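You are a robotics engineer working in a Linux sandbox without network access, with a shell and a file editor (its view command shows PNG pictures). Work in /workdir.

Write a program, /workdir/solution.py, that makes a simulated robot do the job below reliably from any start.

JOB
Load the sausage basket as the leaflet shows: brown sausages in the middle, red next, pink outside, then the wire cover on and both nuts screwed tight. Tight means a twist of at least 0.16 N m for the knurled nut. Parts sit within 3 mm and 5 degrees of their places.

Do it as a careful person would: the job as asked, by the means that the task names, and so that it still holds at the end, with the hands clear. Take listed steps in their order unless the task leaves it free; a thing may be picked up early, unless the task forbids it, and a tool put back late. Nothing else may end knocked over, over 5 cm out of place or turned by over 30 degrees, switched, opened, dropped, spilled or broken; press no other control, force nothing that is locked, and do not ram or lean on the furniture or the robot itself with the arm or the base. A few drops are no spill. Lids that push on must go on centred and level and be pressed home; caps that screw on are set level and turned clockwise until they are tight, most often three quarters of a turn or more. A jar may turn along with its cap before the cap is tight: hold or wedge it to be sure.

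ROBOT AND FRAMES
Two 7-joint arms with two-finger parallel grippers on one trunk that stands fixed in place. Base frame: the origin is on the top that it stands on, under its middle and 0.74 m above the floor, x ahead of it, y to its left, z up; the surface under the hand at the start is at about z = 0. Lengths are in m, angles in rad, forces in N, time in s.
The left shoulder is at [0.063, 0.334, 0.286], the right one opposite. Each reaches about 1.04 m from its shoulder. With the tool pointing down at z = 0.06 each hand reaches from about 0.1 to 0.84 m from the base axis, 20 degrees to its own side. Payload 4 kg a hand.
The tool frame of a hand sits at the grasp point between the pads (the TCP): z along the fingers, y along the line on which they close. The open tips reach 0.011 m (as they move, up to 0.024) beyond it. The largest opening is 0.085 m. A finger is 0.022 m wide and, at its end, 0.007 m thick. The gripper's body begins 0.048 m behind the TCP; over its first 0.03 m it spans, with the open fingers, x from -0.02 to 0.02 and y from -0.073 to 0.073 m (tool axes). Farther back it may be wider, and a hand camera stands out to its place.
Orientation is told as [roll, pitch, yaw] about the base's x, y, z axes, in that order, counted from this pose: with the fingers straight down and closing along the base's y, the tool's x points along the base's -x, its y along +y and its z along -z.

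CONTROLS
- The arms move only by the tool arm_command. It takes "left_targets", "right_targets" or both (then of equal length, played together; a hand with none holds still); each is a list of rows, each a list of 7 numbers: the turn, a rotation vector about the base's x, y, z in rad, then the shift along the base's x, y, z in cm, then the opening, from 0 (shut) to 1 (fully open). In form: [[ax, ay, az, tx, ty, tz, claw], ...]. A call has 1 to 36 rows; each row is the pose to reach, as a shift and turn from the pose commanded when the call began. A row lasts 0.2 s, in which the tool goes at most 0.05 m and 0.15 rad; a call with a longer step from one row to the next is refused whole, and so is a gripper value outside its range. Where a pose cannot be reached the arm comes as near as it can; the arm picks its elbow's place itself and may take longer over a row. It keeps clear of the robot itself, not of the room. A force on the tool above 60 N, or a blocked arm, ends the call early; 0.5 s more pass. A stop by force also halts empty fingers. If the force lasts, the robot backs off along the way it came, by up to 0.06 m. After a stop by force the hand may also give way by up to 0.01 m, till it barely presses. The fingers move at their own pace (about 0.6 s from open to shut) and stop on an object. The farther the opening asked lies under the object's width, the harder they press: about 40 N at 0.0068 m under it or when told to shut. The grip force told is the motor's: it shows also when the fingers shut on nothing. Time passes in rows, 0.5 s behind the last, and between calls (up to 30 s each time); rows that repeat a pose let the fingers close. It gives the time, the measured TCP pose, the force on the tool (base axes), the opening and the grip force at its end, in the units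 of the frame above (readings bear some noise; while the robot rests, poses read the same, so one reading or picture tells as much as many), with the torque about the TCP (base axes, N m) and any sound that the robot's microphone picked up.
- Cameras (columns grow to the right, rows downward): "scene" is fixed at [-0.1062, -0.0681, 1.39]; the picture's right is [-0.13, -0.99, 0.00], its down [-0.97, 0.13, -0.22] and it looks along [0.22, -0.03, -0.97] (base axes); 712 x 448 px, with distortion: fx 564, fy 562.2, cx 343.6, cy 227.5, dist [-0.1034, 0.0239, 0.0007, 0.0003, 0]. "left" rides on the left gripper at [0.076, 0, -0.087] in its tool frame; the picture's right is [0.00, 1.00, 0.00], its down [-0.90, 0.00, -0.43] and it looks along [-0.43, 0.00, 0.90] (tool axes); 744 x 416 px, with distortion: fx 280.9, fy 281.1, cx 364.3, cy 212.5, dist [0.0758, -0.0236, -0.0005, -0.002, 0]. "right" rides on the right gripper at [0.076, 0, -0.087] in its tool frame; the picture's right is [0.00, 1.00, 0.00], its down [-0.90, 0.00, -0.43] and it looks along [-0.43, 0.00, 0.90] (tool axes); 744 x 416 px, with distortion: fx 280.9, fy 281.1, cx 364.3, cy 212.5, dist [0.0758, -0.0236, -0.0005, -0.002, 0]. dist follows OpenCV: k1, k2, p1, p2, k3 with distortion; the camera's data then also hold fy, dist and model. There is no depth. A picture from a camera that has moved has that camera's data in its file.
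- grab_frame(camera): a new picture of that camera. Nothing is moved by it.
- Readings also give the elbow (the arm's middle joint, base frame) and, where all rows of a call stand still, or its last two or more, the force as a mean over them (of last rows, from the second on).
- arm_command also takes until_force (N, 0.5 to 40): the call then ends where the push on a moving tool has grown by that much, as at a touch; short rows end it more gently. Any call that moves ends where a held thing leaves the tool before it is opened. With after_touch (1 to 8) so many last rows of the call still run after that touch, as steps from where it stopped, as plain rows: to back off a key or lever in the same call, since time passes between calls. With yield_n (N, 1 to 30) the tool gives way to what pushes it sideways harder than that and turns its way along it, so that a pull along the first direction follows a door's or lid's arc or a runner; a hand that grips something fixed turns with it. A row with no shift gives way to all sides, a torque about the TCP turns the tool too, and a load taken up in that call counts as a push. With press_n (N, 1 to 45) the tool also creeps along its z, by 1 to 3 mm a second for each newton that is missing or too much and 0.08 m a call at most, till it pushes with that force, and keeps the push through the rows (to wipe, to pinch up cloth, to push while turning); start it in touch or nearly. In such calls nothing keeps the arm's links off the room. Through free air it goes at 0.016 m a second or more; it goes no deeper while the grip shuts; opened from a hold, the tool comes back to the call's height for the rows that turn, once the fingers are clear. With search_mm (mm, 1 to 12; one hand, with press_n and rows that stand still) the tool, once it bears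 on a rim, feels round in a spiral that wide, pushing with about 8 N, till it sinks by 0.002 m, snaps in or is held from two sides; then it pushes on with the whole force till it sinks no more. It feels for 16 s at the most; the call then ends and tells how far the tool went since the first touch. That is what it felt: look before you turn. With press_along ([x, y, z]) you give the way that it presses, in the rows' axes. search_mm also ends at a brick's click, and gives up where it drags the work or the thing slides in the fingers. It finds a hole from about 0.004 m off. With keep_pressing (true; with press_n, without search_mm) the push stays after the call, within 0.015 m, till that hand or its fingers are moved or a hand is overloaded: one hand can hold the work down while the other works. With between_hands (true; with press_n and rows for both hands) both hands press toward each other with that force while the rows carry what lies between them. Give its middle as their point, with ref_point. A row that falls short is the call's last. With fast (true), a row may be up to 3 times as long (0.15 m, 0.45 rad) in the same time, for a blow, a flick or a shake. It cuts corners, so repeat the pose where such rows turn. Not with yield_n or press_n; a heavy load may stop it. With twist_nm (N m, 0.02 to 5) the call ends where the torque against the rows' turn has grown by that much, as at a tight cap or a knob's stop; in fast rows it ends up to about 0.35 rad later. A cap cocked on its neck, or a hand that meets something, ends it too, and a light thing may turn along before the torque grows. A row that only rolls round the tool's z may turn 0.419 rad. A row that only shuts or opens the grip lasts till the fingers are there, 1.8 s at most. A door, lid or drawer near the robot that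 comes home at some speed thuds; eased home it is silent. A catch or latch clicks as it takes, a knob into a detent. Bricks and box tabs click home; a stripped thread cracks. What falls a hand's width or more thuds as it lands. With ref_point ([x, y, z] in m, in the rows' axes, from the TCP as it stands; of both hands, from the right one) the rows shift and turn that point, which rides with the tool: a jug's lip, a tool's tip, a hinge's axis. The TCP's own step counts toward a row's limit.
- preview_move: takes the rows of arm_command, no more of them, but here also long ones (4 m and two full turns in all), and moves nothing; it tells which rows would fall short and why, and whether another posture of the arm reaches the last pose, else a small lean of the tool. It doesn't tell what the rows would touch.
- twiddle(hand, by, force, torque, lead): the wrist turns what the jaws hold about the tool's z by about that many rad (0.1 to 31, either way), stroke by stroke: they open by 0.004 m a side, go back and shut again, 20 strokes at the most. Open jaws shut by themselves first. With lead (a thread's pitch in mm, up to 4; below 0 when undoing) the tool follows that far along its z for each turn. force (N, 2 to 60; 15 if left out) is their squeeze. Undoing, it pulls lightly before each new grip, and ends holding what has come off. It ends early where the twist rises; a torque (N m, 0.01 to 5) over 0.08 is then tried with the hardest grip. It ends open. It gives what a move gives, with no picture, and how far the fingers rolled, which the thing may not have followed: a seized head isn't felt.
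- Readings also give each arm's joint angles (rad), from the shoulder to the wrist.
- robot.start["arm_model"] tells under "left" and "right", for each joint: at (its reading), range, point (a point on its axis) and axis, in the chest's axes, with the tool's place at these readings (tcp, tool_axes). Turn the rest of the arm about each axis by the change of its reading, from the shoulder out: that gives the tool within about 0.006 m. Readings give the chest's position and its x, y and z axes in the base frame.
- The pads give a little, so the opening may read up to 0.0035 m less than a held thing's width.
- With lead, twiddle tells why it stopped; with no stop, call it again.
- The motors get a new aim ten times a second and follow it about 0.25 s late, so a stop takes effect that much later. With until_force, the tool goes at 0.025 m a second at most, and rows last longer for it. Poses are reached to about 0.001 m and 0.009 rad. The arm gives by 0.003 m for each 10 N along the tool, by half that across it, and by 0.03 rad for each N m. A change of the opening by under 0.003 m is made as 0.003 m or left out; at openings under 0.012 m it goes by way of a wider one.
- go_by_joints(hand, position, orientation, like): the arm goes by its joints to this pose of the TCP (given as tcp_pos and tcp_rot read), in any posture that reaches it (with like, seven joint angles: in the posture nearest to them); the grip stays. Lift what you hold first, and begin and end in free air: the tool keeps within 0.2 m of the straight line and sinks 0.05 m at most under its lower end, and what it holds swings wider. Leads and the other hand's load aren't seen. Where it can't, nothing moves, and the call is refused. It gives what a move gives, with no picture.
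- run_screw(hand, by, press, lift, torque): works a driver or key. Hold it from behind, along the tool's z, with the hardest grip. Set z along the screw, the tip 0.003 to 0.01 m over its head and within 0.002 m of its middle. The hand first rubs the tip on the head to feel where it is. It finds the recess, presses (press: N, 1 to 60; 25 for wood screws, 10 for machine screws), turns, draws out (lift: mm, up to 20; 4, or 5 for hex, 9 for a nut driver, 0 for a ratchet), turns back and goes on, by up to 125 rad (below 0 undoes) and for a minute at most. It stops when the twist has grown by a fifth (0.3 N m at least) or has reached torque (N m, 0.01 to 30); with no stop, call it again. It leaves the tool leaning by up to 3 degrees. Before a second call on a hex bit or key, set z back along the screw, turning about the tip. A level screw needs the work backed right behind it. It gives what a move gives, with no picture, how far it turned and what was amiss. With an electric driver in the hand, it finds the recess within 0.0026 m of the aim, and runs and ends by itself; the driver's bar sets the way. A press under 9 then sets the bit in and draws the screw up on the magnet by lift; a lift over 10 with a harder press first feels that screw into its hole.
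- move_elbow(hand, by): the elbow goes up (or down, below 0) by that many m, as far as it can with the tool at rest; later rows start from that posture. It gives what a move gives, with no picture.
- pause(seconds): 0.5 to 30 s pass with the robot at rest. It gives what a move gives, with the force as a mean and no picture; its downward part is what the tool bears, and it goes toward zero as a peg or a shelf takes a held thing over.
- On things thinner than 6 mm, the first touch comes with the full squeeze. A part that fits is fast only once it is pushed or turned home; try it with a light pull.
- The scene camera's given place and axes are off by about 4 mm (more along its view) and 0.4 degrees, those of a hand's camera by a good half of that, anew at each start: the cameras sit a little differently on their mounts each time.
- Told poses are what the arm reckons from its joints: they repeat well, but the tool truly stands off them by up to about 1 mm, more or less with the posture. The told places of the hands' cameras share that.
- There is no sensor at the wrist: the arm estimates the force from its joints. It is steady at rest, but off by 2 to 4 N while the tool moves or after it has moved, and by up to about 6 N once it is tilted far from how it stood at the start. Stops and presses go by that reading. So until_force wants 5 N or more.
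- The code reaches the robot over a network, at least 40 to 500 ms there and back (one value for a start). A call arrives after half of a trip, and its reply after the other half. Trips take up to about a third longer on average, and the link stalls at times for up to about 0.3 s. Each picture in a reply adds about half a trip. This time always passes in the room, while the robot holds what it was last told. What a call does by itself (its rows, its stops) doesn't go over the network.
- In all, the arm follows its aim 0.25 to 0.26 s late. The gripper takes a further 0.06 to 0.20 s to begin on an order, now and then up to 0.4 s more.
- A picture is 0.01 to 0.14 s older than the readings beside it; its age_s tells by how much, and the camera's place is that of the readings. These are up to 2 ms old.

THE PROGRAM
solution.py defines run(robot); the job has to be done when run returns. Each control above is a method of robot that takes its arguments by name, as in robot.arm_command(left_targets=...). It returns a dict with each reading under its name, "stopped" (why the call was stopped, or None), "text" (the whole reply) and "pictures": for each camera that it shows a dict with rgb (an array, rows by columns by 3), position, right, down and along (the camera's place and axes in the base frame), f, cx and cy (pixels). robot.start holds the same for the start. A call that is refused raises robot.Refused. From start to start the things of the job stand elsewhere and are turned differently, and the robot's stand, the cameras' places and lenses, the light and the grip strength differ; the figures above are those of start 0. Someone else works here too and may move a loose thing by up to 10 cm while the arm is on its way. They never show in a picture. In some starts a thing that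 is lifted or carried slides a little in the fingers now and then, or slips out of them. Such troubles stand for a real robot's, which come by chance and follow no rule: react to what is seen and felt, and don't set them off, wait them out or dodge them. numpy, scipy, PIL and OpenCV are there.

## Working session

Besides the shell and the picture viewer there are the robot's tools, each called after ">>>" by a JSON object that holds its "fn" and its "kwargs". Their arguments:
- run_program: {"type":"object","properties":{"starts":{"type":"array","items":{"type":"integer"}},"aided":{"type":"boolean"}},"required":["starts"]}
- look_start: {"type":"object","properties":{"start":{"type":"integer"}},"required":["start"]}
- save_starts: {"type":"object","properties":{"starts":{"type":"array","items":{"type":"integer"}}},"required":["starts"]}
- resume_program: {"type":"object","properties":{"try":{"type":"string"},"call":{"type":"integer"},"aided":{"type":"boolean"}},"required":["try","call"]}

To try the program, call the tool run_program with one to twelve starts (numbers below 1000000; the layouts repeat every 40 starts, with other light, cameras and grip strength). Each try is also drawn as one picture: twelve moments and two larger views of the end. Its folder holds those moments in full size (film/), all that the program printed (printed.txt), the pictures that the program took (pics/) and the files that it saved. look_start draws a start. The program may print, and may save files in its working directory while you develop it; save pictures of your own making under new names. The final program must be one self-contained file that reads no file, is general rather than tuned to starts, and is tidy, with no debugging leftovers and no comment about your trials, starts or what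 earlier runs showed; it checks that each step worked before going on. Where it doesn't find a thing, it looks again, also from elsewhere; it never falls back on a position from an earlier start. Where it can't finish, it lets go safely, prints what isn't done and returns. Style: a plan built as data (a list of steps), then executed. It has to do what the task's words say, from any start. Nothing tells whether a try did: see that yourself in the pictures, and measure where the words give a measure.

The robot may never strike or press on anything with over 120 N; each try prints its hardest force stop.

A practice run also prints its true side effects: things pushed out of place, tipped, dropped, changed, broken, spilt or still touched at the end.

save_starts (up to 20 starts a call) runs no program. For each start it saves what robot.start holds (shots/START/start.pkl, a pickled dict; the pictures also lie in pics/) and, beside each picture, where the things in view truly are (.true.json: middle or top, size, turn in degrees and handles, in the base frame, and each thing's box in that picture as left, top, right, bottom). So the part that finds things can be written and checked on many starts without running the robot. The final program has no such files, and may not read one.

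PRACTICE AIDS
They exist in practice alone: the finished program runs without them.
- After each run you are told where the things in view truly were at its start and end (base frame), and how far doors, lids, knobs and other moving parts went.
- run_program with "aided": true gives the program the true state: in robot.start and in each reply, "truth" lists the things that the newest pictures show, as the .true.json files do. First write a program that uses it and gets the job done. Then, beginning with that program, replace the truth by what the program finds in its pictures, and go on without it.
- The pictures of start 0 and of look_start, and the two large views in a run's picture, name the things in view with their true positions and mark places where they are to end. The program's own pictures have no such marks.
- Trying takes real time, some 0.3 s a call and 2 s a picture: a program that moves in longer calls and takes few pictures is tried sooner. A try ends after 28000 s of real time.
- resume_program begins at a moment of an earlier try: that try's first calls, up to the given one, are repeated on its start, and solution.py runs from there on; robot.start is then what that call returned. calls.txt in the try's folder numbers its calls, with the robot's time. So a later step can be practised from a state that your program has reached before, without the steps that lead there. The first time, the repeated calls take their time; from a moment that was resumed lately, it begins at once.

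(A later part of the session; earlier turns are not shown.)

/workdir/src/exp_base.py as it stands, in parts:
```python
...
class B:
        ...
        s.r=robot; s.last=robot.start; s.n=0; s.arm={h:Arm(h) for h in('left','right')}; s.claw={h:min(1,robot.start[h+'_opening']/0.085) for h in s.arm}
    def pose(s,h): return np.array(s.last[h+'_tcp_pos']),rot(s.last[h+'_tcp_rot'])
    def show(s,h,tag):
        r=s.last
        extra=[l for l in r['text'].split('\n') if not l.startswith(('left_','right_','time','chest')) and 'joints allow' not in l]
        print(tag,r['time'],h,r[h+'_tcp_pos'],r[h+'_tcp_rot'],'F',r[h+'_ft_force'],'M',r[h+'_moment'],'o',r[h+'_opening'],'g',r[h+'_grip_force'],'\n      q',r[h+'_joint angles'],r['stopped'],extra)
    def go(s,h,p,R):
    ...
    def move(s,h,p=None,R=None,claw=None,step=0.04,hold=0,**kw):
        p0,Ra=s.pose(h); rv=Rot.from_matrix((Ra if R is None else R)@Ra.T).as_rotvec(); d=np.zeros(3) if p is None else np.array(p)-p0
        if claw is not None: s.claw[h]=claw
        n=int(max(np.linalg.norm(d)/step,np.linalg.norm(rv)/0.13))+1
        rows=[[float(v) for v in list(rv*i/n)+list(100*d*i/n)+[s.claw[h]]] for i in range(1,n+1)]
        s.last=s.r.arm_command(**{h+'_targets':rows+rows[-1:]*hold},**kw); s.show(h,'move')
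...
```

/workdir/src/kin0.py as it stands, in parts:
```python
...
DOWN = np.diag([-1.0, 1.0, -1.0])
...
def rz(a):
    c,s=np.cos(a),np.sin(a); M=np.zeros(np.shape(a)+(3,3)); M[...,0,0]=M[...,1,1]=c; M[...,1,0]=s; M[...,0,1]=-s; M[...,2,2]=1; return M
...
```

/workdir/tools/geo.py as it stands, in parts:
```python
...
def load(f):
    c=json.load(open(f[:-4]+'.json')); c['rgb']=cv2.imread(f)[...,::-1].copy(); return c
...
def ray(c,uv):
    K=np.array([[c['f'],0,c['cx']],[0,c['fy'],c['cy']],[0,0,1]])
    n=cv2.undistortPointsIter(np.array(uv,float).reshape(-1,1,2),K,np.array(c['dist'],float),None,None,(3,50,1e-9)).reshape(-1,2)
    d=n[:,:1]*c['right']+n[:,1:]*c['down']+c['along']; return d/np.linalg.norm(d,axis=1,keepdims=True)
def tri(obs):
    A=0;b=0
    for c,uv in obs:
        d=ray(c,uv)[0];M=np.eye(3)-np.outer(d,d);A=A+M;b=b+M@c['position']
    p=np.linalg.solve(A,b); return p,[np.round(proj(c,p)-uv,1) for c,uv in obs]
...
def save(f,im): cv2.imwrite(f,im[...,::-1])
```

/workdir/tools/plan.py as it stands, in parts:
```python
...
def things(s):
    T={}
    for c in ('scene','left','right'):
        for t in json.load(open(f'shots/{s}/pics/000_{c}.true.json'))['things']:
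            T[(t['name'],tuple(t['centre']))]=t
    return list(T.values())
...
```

View /workdir/tmp/a.png

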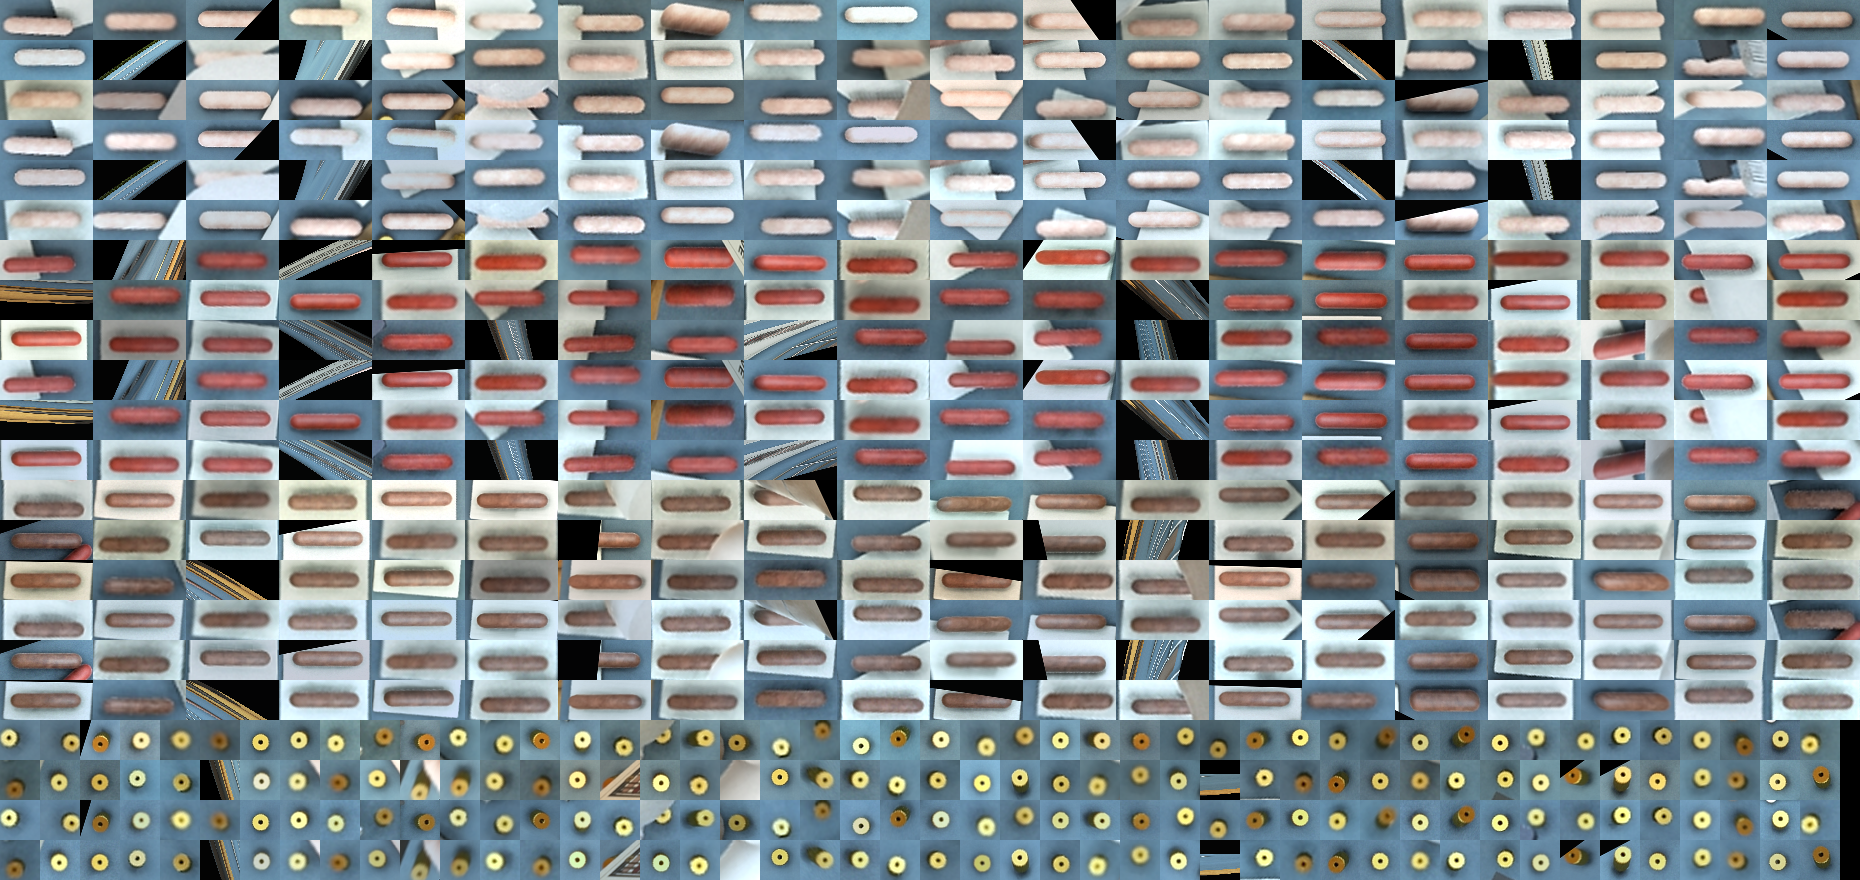

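```bash
cd /workdir; python3 - <<'E'
import sys; sys.path.insert(0,'/workdir/tools')
from geo import *
np.set_printoptions(precision=4,suppress=True)
P='/workdir/runs/004_start0/pics/'
a=load(P+'006_right.png');b=load(P+'008_right.png');s=load(P+'028_scene.png')
f=lambda X,Y:(743-(X-.5)/2,415-(Y-.5)/2)
yaw=np.radians(-93+90); R=np.array([[np.cos(yaw),-np.sin(yaw),0],[np.sin(yaw),np.cos(yaw),0],[0,0,1]])
L=lambda X:(X-[0.607,-0.143,0])@R
print(L(tri([(a,f(498,543)),(b,f(141,655))])[0]),L(tri([(a,f(1155,573)),(b,f(986,688))])[0]))
def ony(c,uv,y):
    d=ray(c,uv)[0]@R; o=L(np.array(c['position'])); return o+d*(y-o[1])/d[1]
print(ony(a,f(492,68),0.21),ony(b,f(980,96),-0.21))
ims=[]
for st in (25,13,35):
    c=load(f'/workdir/shots/{st}/pics/000_left.png'); ims.append(c['rgb'][::-1,::-1])
c=load('/workdir/shots/11/pics/000_scene.png'); ims.append(cv2.resize(c['rgb'][100:340,0:300],None,fx=416/240,fy=416/240)); ims[-1]=np.pad(ims[-1],((0,0),(0,744-ims[-1].shape[1]),(0,0)))
save('/workdir/tmp/a.png',np.vstack([np.hstack(ims[:2]),np.hstack(ims[2:])]))
from plan import things
seen={}
for st in range(40):
    for t in things(st): seen[t['name']]=(st,t['centre'],t['size'])
print(seen)
A=np.array([t['centre']+[t['yaw']] for st in range(40) for t in things(st) if t['name']=='leaflet']); print(A.min(0),A.max(0))
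E
```

```text
[-0.0944  0.2085  0.0021] [-0.096  -0.2095  0.0031]
[0.0591 0.21   0.2601] [ 0.0529 -0.21    0.261 ]
{'sausage basket': (39, [0.263, -0.175, 0.026], [0.274, 0.126, 0.052]), 'pork sausage': (39, [0.237, -0.432, 0.02], [0.023, 0.106, 0.023]), 'chorizo sausage': (39, [0.297, -0.431, 0.02], [0.023, 0.106, 0.023]), 'beef sausage': (39, [0.357, -0.431, 0.02], [0.023, 0.106, 0.023]), 'wire cover': (39, [0.411, -0.188, 0.022], [0.273, 0.104, 0.043]), 'knurled nut': (39, [0.433, -0.425, 0.008], [0.025, 0.025, 0.016]), 'leaflet': (39, [0.593, -0.133, 0.133], [0.42, 0.193, 0.265]), 'meat board': (39, [0.297, -0.431, 0.004], [0.135, 0.185, 0.008]), 'courgette slice': (39, [0.406, 0.228, 0.022], [0.042, 0.04, 0.027]), 'corn wheel': (39, [0.33, 0.228, 0.023], [0.045, 0.043, 0.03]), 'onion slice': (39, [0.254, 0.228, 0.02], [0.044, 0.042, 0.024]), 'vegetable board': (30, [0.33, 0.003, 0.004], [0.215, 0.225, 0.008])}
[  0.541  -0.576   0.133 -93.   ] [  0.617   0.255   0.133 -85.   ]
```

View /workdir/tmp/a.png

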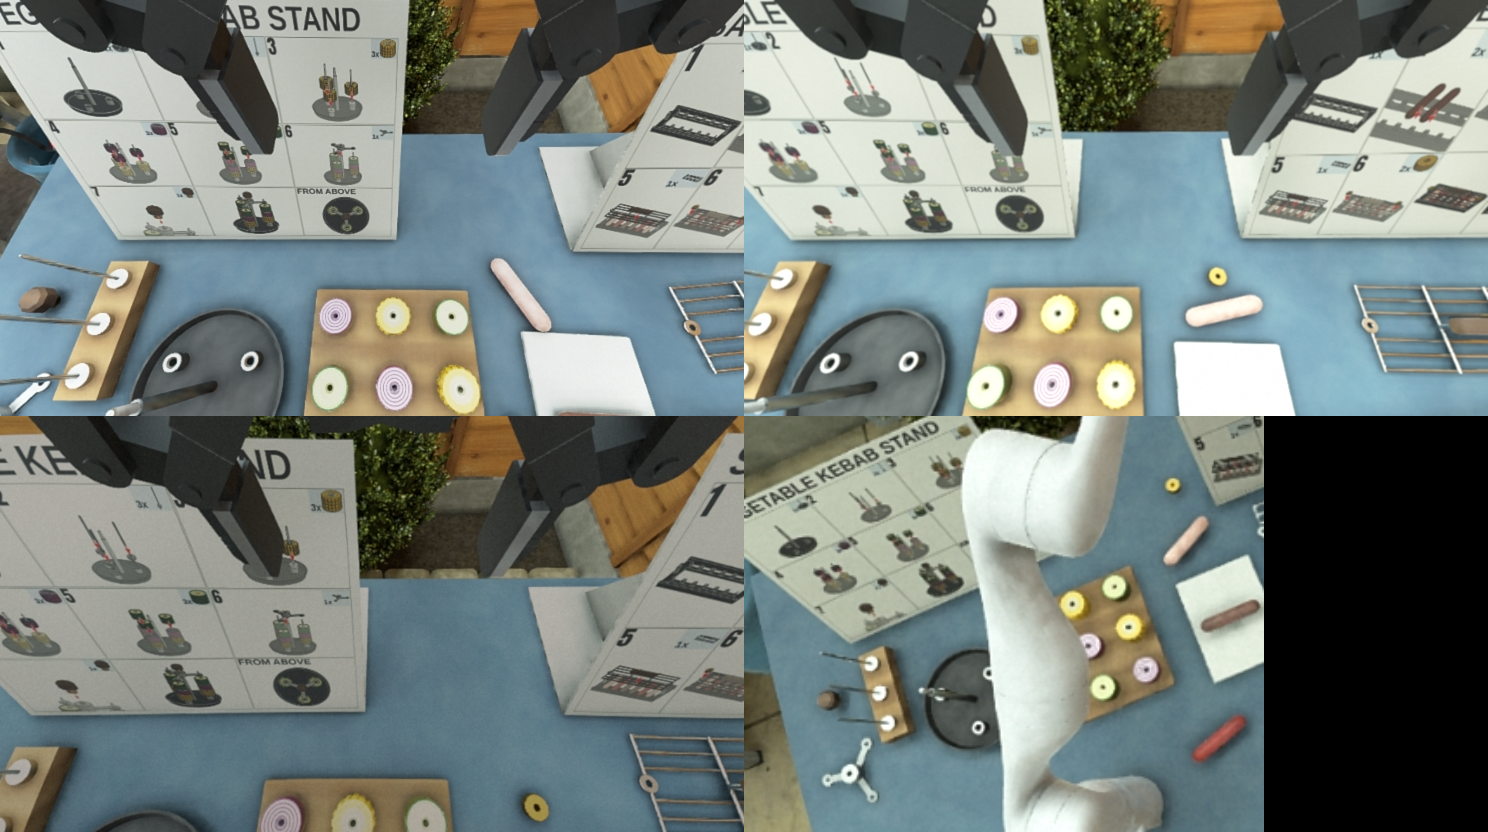

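```bash
cd /workdir; grep -E " (46.8|67.4) s" runs/005_start0/calls.txt; cat > src/exp2.py <<'E'
def run(robot):
    b=B(robot); D=np.radians; h='left'; b.claw[h]=0
    b.show=lambda *a:None
    def tr():
        r=robot.grab_frame(camera=h)
        return [(t['centre'],t['yaw'],t['tilt']) for t in r['truth'] if t['name'] in('wire cover','sausage basket')]
    def rep(tag):
        r=b.last; print(tag,r[h+'_tcp_pos'],r[h+'_tcp_rot'],r[h+'_ft_force'],r[h+'_moment'],(r['stopped'] or '')[:70],tr())
    R=rz(D(86))@DOWN; c=np.array([0.245,-0.1108,0])
    for off,dy in (([0.0015,0,0],0),([0.0025,0,0],0),([0,0.0025,0],0),([0.004,0,0],0),([0.002,0,0],1.0)):
        Rr=rz(D(dy))@R
        b.move(h,c+off+[0,0,0.103],Rr); b.move(h,c+off+[0,0,0.103],Rr,hold=2); rep(f'above {off} {dy}')
        b.move(h,c+off+[0,0,0.08],Rr,step=0.003,until_force=5); rep('   down')
        if b.last[h+'_tcp_pos'][2]>0.088:
            b.last=robot.arm_command(left_targets=[[0,0,0,0,0,0,0]]*3,press_n=8,search_mm=4); rep('   search'); print([l for l in b.last['text'].split('\n') if not l.startswith(('left_','right_','time','chest'))])
        p=b.pose(h)[0]; b.move(h,[p[0],p[1],0.11],step=0.01)
E
cat src/kin0.py src/exp_base.py src/exp2.py > solution.py
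```

```text
33 46.8 s arm_command
50 67.4 s arm_command
```

>>> {"fn": "resume_program", "kwargs": {"try": "runs/005_start0", "call": 33, "aided": true}}

```text
start 0: the program ran to its end; ended at 102 s after 34 calls; force stops 0; side effects: sb lid is still touched; picture: runs/009_start0/film.png
truly, at the start (base frame, m): sausage basket middle [0.245, -0.111, 0.026], turned -94.0 degrees; pork sausage middle [0.338, 0.205, 0.016], turned 81.0 degrees; chorizo sausage middle [0.125, 0.166, 0.019], turned 85.0 degrees; beef sausage middle [0.229, 0.14, 0.02], turned 11.0 degrees; beef sausage middle [0.305, -0.39, 0.02], turned 1.0 degrees; chorizo sausage middle [0.245, -0.386, 0.02], turned -4.0 degrees; pork sausage middle [0.169, -0.361, 0.02], turned 177.0 degrees; wire cover middle [0.416, -0.137, 0.022], turned -82.0 degrees; knurled nut middle [0.391, 0.118, 0.008], turned 122.0 degrees; knurled nut middle [0.418, -0.34, 0.008], turned -72.0 degrees; leaflet middle [0.607, -0.143, 0.133], turned -93.0 degrees; meat board middle [0.245, -0.386, 0.004], turned -94.0 degrees
truly, at the end (base frame, m): sausage basket middle [0.247, -0.099, 0.026], turned -95.0 degrees; pork sausage middle [0.338, 0.205, 0.016], turned 81.0 degrees; chorizo sausage middle [0.125, 0.166, 0.019], turned 85.0 degrees; beef sausage middle [0.249, -0.079, 0.026], turned 85.0 degrees; beef sausage middle [0.305, -0.39, 0.02], turned 1.0 degrees; chorizo sausage middle [0.245, -0.386, 0.02], turned -4.0 degrees; pork sausage middle [0.169, -0.361, 0.02], turned 177.0 degrees; wire cover middle [0.247, -0.112, 0.088], turned -93.0 degrees; knurled nut middle [0.391, 0.118, 0.008], turned 122.0 degrees; knurled nut middle [0.418, -0.34, 0.008], turned -72.0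 degrees; meat board middle [0.229, 0.14, 0.004], turned -79.0 degrees; meat board middle [0.245, -0.386, 0.004], turned -94.0 degrees; leaflet middle [0.607, -0.143, 0.133], turned -93.0 degrees; onion slice middle [0.254, 0.278, 0.02], turned -10.0 degrees
], -94.0, 0)]
above [0.0025, 0, 0] 0 [0.2472, -0.1111, 0.1027] [0.0, -0.004, 1.498] [-0.2, -0.1, -1.1] [0.01, -0.03, 0.05]  [([0.245, -0.111, 0.026], -94.0, 0), ([0.247, -0.112, 0.079], -94.0, 1)]
   down [0.2469, -0.1107, 0.0927] [0.009, -0.002, 1.505] [-2.2, -3.4, -1.4] [0.2, -0.18, -0.03] stopped in row 6 (left hand): the force on the tool changed by as much [([0.245, -0.111, 0.026], -94.0, 0), ([0.246, -0.111, 0.069], -94.0, 1)]
   search [0.2464, -0.1106, 0.084] [-0.002, 0.03, 1.51] [0.5, -1.6, -2.0] [0.11, 0.03, -0.1] stopped in row 3 (left hand): it sank and bears again, or is held from [([0.245, -0.111, 0.026], -94.0, 0), ([0.246, -0.112, 0.061], -94.0, 0)]
["left joints allow a turn about the tool's z of: [3.491, -4.363]", 'the left tool went since the first touch: [-0.0002, 0.0008, -0.0069]', 'stopped in row 3 (left hand): it sank and bears again, or is held from two sides; the commanded pose is now the measured one']
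above [0, 0.0025, 0] 0 [0.2441, -0.1085, 0.1029] [0.005, -0.007, 1.499] [0.2, 0.1, -2.2] [-0.14, -0.02, -0.03]  [([0.245, -0.111, 0.026], -94.0, 0), ([0.244, -0.109, 0.079], -94.0, 2)]
   down [0.2447, -0.1088, 0.0984] [0.004, 0.002, 1.499] [-0.2, -0.7, -1.2] [0.05, -0.34, 0.05] stopped in row 4 (left hand): the force on the tool changed by as much [([0.245, -0.111, 0.026], -94.0, 0), ([0.244, -0.109, 0.075], -94.0, 1)]
   search [0.2454, -0.1, 0.0834] [0.01, 0.007, 1.487] [-6.8, -1.5, 10.8] [0.37, 0.22, 0.17]  [([0.244, -0.102, 0.026], -95.0, 0), ([0.245, -0.101, 0.061], -95.0, 1)]
["left joints allow a turn about the tool's z of: [3.491, -4.363]", 'the left tool went since the first touch: [0.0003, 0.0098, -0.0006]']
above [0.004, 0, 0] 0 [0.2493, -0.1115, 0.1032] [0.0, 0.004, 1.503] [-0.4, -1.0, -1.1] [0.21, -0.09, -0.18]  [([0.247, -0.099, 0.026], -95.0, 0), ([0.249, -0.113, 0.081], -94.0, 0)]
   down [0.2488, -0.1109, 0.0835] [0.0, 0.0, 1.501] [-1.0, -0.5, -0.6] [-0.07, -0.2, -0.01] stopped in row 8 (left hand): the force on the tool changed by as much [([0.247, -0.099, 0.026], -95.0, 0), ([0.248, -0.112, 0.061], -94.0, 0)]
above [0.002, 0, 0] 1.0 [0.247, -0.11, 0.1031] [0.0, 0.003, 1.517] [-0.1, -1.1, -1.4] [0.1, 0.11, 0.01]  [([0.247, -0.099, 0.026], -95.0, 0), ([0.246, -0.111, 0.08], -93.0, 0)]
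   down [0.2468, -0.1116, 0.0832] [0.002, 0.003, 1.517] [0.7, 0.0, 0.3] [0.12, 0.1, 0.16] stopped in row 8 (left hand): the force on the tool changed by as much [([0.247, -0.099, 0.026], -95.0, 0), ([0.246, -0.113, 0.061], -93.0, 0)]
```

```bash
cd /workdir; cat runs/009_start0/printed.txt | cut -c1-300;  cat > src/exp2.py <<'E'
def run(robot):
    b=B(robot); D=np.radians; h='left'; b.claw[h]=0.019/0.085
    b.show=lambda *a:None
    def tr():
        r=robot.grab_frame(camera=h)
        return [(t['centre'],t['yaw'],t['tilt']) for t in r['truth'] if t['name'] in('knurled nut','sausage basket') and t['centre'][2]>0.02]
    def rep(tag):
        r=b.last; print(tag,r[h+'_tcp_pos'],r[h+'_ft_force'],(r['stopped'] or '')[:50],tr())
    R=rz(D(180))@DOWN; c=np.array([0.2538,0.0157,0])
    for off in ([0.004,0,0],[0.003,0,0],[0,0.0025,0],[0.002,0,0],[0.0015,0,0],[0.001,0,0]):
        b.move(h,c+off+[0,0,0.084],R); b.move(h,c+off+[0,0,0.084],R,hold=2); rep(f'above {off}')
        b.move(h,c+off+[0,0,0.07],R,step=0.002,until_force=5); rep('   down')
        p=b.pose(h)[0]; b.move(h,p+[0,0,0.003],step=0.001,hold=2); rep('   pull')
        if b.last[h+'_ft_force'][2]<-4: break
E
cat src/kin0.py src/exp_base.py src/exp2.py > solution.py
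```

```text
above [0.0015, 0, 0] 0 [0.2475, -0.1108, 0.1029] [0.0, -0.002, 1.498] [1.7, -1.0, -2.0] [0.09, 0.27, 0.03]  [([0.245, -0.111, 0.026], -94.0, 0), ([0.247, -0.111, 0.079], -94.0, 0)]
   down [0.2464, -0.1105, 0.0843] [0.002, 0.005, 1.508] [-0.2, -1.3, -2.7] [0.2, 0.11, 0.09] stopped in row 8 (left hand): the force on the tool changed by as much [([0.245, -0.111, 0.026], -94.0, 0), ([0.246, -0.111, 0.061], -94.0, 0)]
above [0.0025, 0, 0] 0 [0.2472, -0.1111, 0.1027] [0.0, -0.004, 1.498] [-0.2, -0.1, -1.1] [0.01, -0.03, 0.05]  [([0.245, -0.111, 0.026], -94.0, 0), ([0.247, -0.112, 0.079], -94.0, 1)]
   down [0.2469, -0.1107, 0.0927] [0.009, -0.002, 1.505] [-2.2, -3.4, -1.4] [0.2, -0.18, -0.03] stopped in row 6 (left hand): the force on the tool changed by as much [([0.245, -0.111, 0.026], -94.0, 0), ([0.246, -0.111, 0.069], -94.0, 1)]
   search [0.2464, -0.1106, 0.084] [-0.002, 0.03, 1.51] [0.5, -1.6, -2.0] [0.11, 0.03, -0.1] stopped in row 3 (left hand): it sank and bears again, or is held from [([0.245, -0.111, 0.026], -94.0, 0), ([0.246, -0.112, 0.061], -94.0, 0)]
["left joints allow a turn about the tool's z of: [3.491, -4.363]", 'the left tool went since the first touch: [-0.0002, 0.0008, -0.0069]', 'stopped in row 3 (left hand): it sank and bears again, or is held from two sides; the commanded pose is now the measured one']
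above [0, 0.0025, 0] 0 [0.2441, -0.1085, 0.1029] [0.005, -0.007, 1.499] [0.2, 0.1, -2.2] [-0.14, -0.02, -0.03]  [([0.245, -0.111, 0.026], -94.0, 0), ([0.244, -0.109, 0.079], -94.0, 2)]
   down [0.2447, -0.1088, 0.0984] [0.004, 0.002, 1.499] [-0.2, -0.7, -1.2] [0.05, -0.34, 0.05] stopped in row 4 (left hand): the force on the tool changed by as much [([0.245, -0.111, 0.026], -94.0, 0), ([0.244, -0.109, 0.075], -94.0, 1)]
   search [0.2454, -0.1, 0.0834] [0.01, 0.007, 1.487] [-6.8, -1.5, 10.8] [0.37, 0.22, 0.17]  [([0.244, -0.102, 0.026], -95.0, 0), ([0.245, -0.101, 0.061], -95.0, 1)]
["left joints allow a turn about the tool's z of: [3.491, -4.363]", 'the left tool went since the first touch: [0.0003, 0.0098, -0.0006]']
above [0.004, 0, 0] 0 [0.2493, -0.1115, 0.1032] [0.0, 0.004, 1.503] [-0.4, -1.0, -1.1] [0.21, -0.09, -0.18]  [([0.247, -0.099, 0.026], -95.0, 0), ([0.249, -0.113, 0.081], -94.0, 0)]
   down [0.2488, -0.1109, 0.0835] [0.0, 0.0, 1.501] [-1.0, -0.5, -0.6] [-0.07, -0.2, -0.01] stopped in row 8 (left hand): the force on the tool changed by as much [([0.247, -0.099, 0.026], -95.0, 0), ([0.248, -0.112, 0.061], -94.0, 0)]
above [0.002, 0, 0] 1.0 [0.247, -0.11, 0.1031] [0.0, 0.003, 1.517] [-0.1, -1.1, -1.4] [0.1, 0.11, 0.01]  [([0.247, -0.099, 0.026], -95.0, 0), ([0.246, -0.111, 0.08], -93.0, 0)]
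   down [0.2468, -0.1116, 0.0832] [0.002, 0.003, 1.517] [0.7, 0.0, 0.3] [0.12, 0.1, 0.16] stopped in row 8 (left hand): the force on the tool changed by as much [([0.247, -0.099, 0.026], -95.0, 0), ([0.246, -0.113, 0.061], -93.0, 0)]
```

>>> {"fn": "resume_program", "kwargs": {"try": "runs/005_start0", "call": 50, "aided": true}}

```text
start 0: the program ran to its end; ended at 113 s after 42 calls; force stops 0; side effects: sb nut0 is still touched; picture: runs/010_start0/film.png
truly, at the start (base frame, m): sausage basket middle [0.245, -0.111, 0.026], turned -94.0 degrees; pork sausage middle [0.338, 0.205, 0.016], turned 81.0 degrees; chorizo sausage middle [0.125, 0.166, 0.019], turned 85.0 degrees; beef sausage middle [0.229, 0.14, 0.02], turned 11.0 degrees; beef sausage middle [0.305, -0.39, 0.02], turned 1.0 degrees; chorizo sausage middle [0.245, -0.386, 0.02], turned -4.0 degrees; pork sausage middle [0.169, -0.361, 0.02], turned 177.0 degrees; wire cover middle [0.416, -0.137, 0.022], turned -82.0 degrees; knurled nut middle [0.391, 0.118, 0.008], turned 122.0 degrees; knurled nut middle [0.418, -0.34, 0.008], turned -72.0 degrees; leaflet middle [0.607, -0.143, 0.133], turned -93.0 degrees; meat board middle [0.245, -0.386, 0.004], turned -94.0 degrees
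truly, at the end (base frame, m): sausage basket middle [0.246, -0.111, 0.026], turned -94.0 degrees; pork sausage middle [0.338, 0.205, 0.016], turned 81.0 degrees; chorizo sausage middle [0.125, 0.166, 0.019], turned 85.0 degrees; beef sausage middle [0.247, -0.091, 0.026], turned 85.0 degrees; beef sausage middle [0.305, -0.39, 0.02], turned 1.0 degrees; chorizo sausage middle [0.245, -0.386, 0.02], turned -4.0 degrees; pork sausage middle [0.169, -0.361, 0.02], turned 177.0 degrees; wire cover middle [0.246, -0.111, 0.061], turned -95.0 degrees; knurled nut middle [0.256, 0.016, 0.06], turned 136.0 degrees; knurled nut middle [0.418, -0.34, 0.008], turned -72.0 degrees; meat board middle [0.229, 0.14, 0.004], turned -79.0 degrees; onion slice middle [0.254, 0.278, 0.02], turned -10.0 degrees; corn wheel middle [0.33, 0.278, 0.023], turned 110.0 degrees; courgette slice middle [0.254, 0.353, 0.022], turned -50.0 degrees; meat board middle [0.245, -0.386, 0.004], turned -94.0 degrees; vegetable board middle [0.33, 0.353, 0.004], turned -90.0 degrees
26], -94.0, 0), ([0.258, 0.016, 0.064], 122.0, 1)]
   down [0.2581, 0.0154, 0.079] [-0.8, -0.2, 1.0] stopped in row 5 (left hand): the force on the too [([0.245, -0.111, 0.026], -94.0, 0), ([0.258, 0.015, 0.06], 122.0, 0)]
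   pull [0.2578, 0.0156, 0.0817] [0.0, -1.1, 0.1]  [([0.245, -0.111, 0.026], -94.0, 0), ([0.258, 0.015, 0.062], 122.0, 0)]
above [0.003, 0, 0] [0.257, 0.0156, 0.0839] [1.3, 0.2, 0.8]  [([0.245, -0.111, 0.026], -94.0, 0), ([0.257, 0.016, 0.064], 122.0, 0)]
   down [0.2572, 0.015, 0.0787] [1.0, -1.0, 2.2] stopped in row 5 (left hand): the force on the too [([0.245, -0.111, 0.026], -94.0, 0), ([0.257, 0.015, 0.06], 122.0, 0)]
   pull [0.2571, 0.0161, 0.0817] [-0.8, -0.7, 0.2]  [([0.245, -0.111, 0.026], -94.0, 0), ([0.257, 0.016, 0.062], 122.0, 1)]
above [0, 0.0025, 0] [0.253, 0.0188, 0.0838] [-1.6, -1.0, 0.6]  [([0.245, -0.111, 0.026], -94.0, 0), ([0.253, 0.019, 0.064], 122.0, 1)]
   down [0.2535, 0.0186, 0.0789] [-0.8, -0.2, 0.9] stopped in row 5 (left hand): the force on the too [([0.245, -0.111, 0.026], -94.0, 0), ([0.253, 0.018, 0.06], 122.0, 1)]
   pull [0.2535, 0.0184, 0.0817] [-0.1, -0.3, 0.2]  [([0.245, -0.111, 0.026], -94.0, 0), ([0.253, 0.018, 0.062], 122.0, 1)]
above [0.002, 0, 0] [0.2556, 0.016, 0.0839] [0.7, -1.4, 0.5]  [([0.245, -0.111, 0.026], -94.0, 0), ([0.255, 0.016, 0.065], 122.0, 1)]
   down [0.255, 0.0155, 0.0767] [1.6, -1.5, -5.0] stopped in row 5 (left hand): the force on the too [([0.246, -0.111, 0.026], -94.0, 0), ([0.256, 0.015, 0.059], 135.0, 0)]
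   pull [0.255, 0.0154, 0.0811] [1.1, -1.3, 1.2]  [([0.246, -0.111, 0.026], -94.0, 0), ([0.256, 0.015, 0.061], 135.0, 0)]
above [0.0015, 0, 0] [0.2551, 0.0163, 0.0836] [0.5, -0.3, -1.7]  [([0.246, -0.111, 0.026], -94.0, 0), ([0.256, 0.016, 0.064], 136.0, 0)]
   down [0.2554, 0.0158, 0.0766] [0.4, 0.4, 0.4] stopped in row 6 (left hand): the force on the too [([0.246, -0.111, 0.026], -95.0, 0), ([0.257, 0.016, 0.057], 135.0, 0)]
   pull [0.2554, 0.0159, 0.0795] [0.4, -0.8, -0.8]  [([0.246, -0.111, 0.026], -95.0, 0), ([0.256, 0.016, 0.06], 135.0, 0)]
above [0.001, 0, 0] [0.2554, 0.0164, 0.0836] [0.5, -1.4, -0.1]  [([0.246, -0.111, 0.026], -95.0, 0), ([0.256, 0.016, 0.064], 136.0, 0)]
   down [0.2552, 0.016, 0.0767] [0.3, -0.9, -2.5] stopped in row 5 (left hand): the force on the too [([0.246, -0.111, 0.026], -94.0, 0), ([0.256, 0.016, 0.057], 136.0, 0)]
   pull [0.2552, 0.0161, 0.0799] [-1.0, -0.2, 0.6]  [([0.246, -0.111, 0.026], -94.0, 0), ([0.256, 0.016, 0.06], 136.0, 0)]
```

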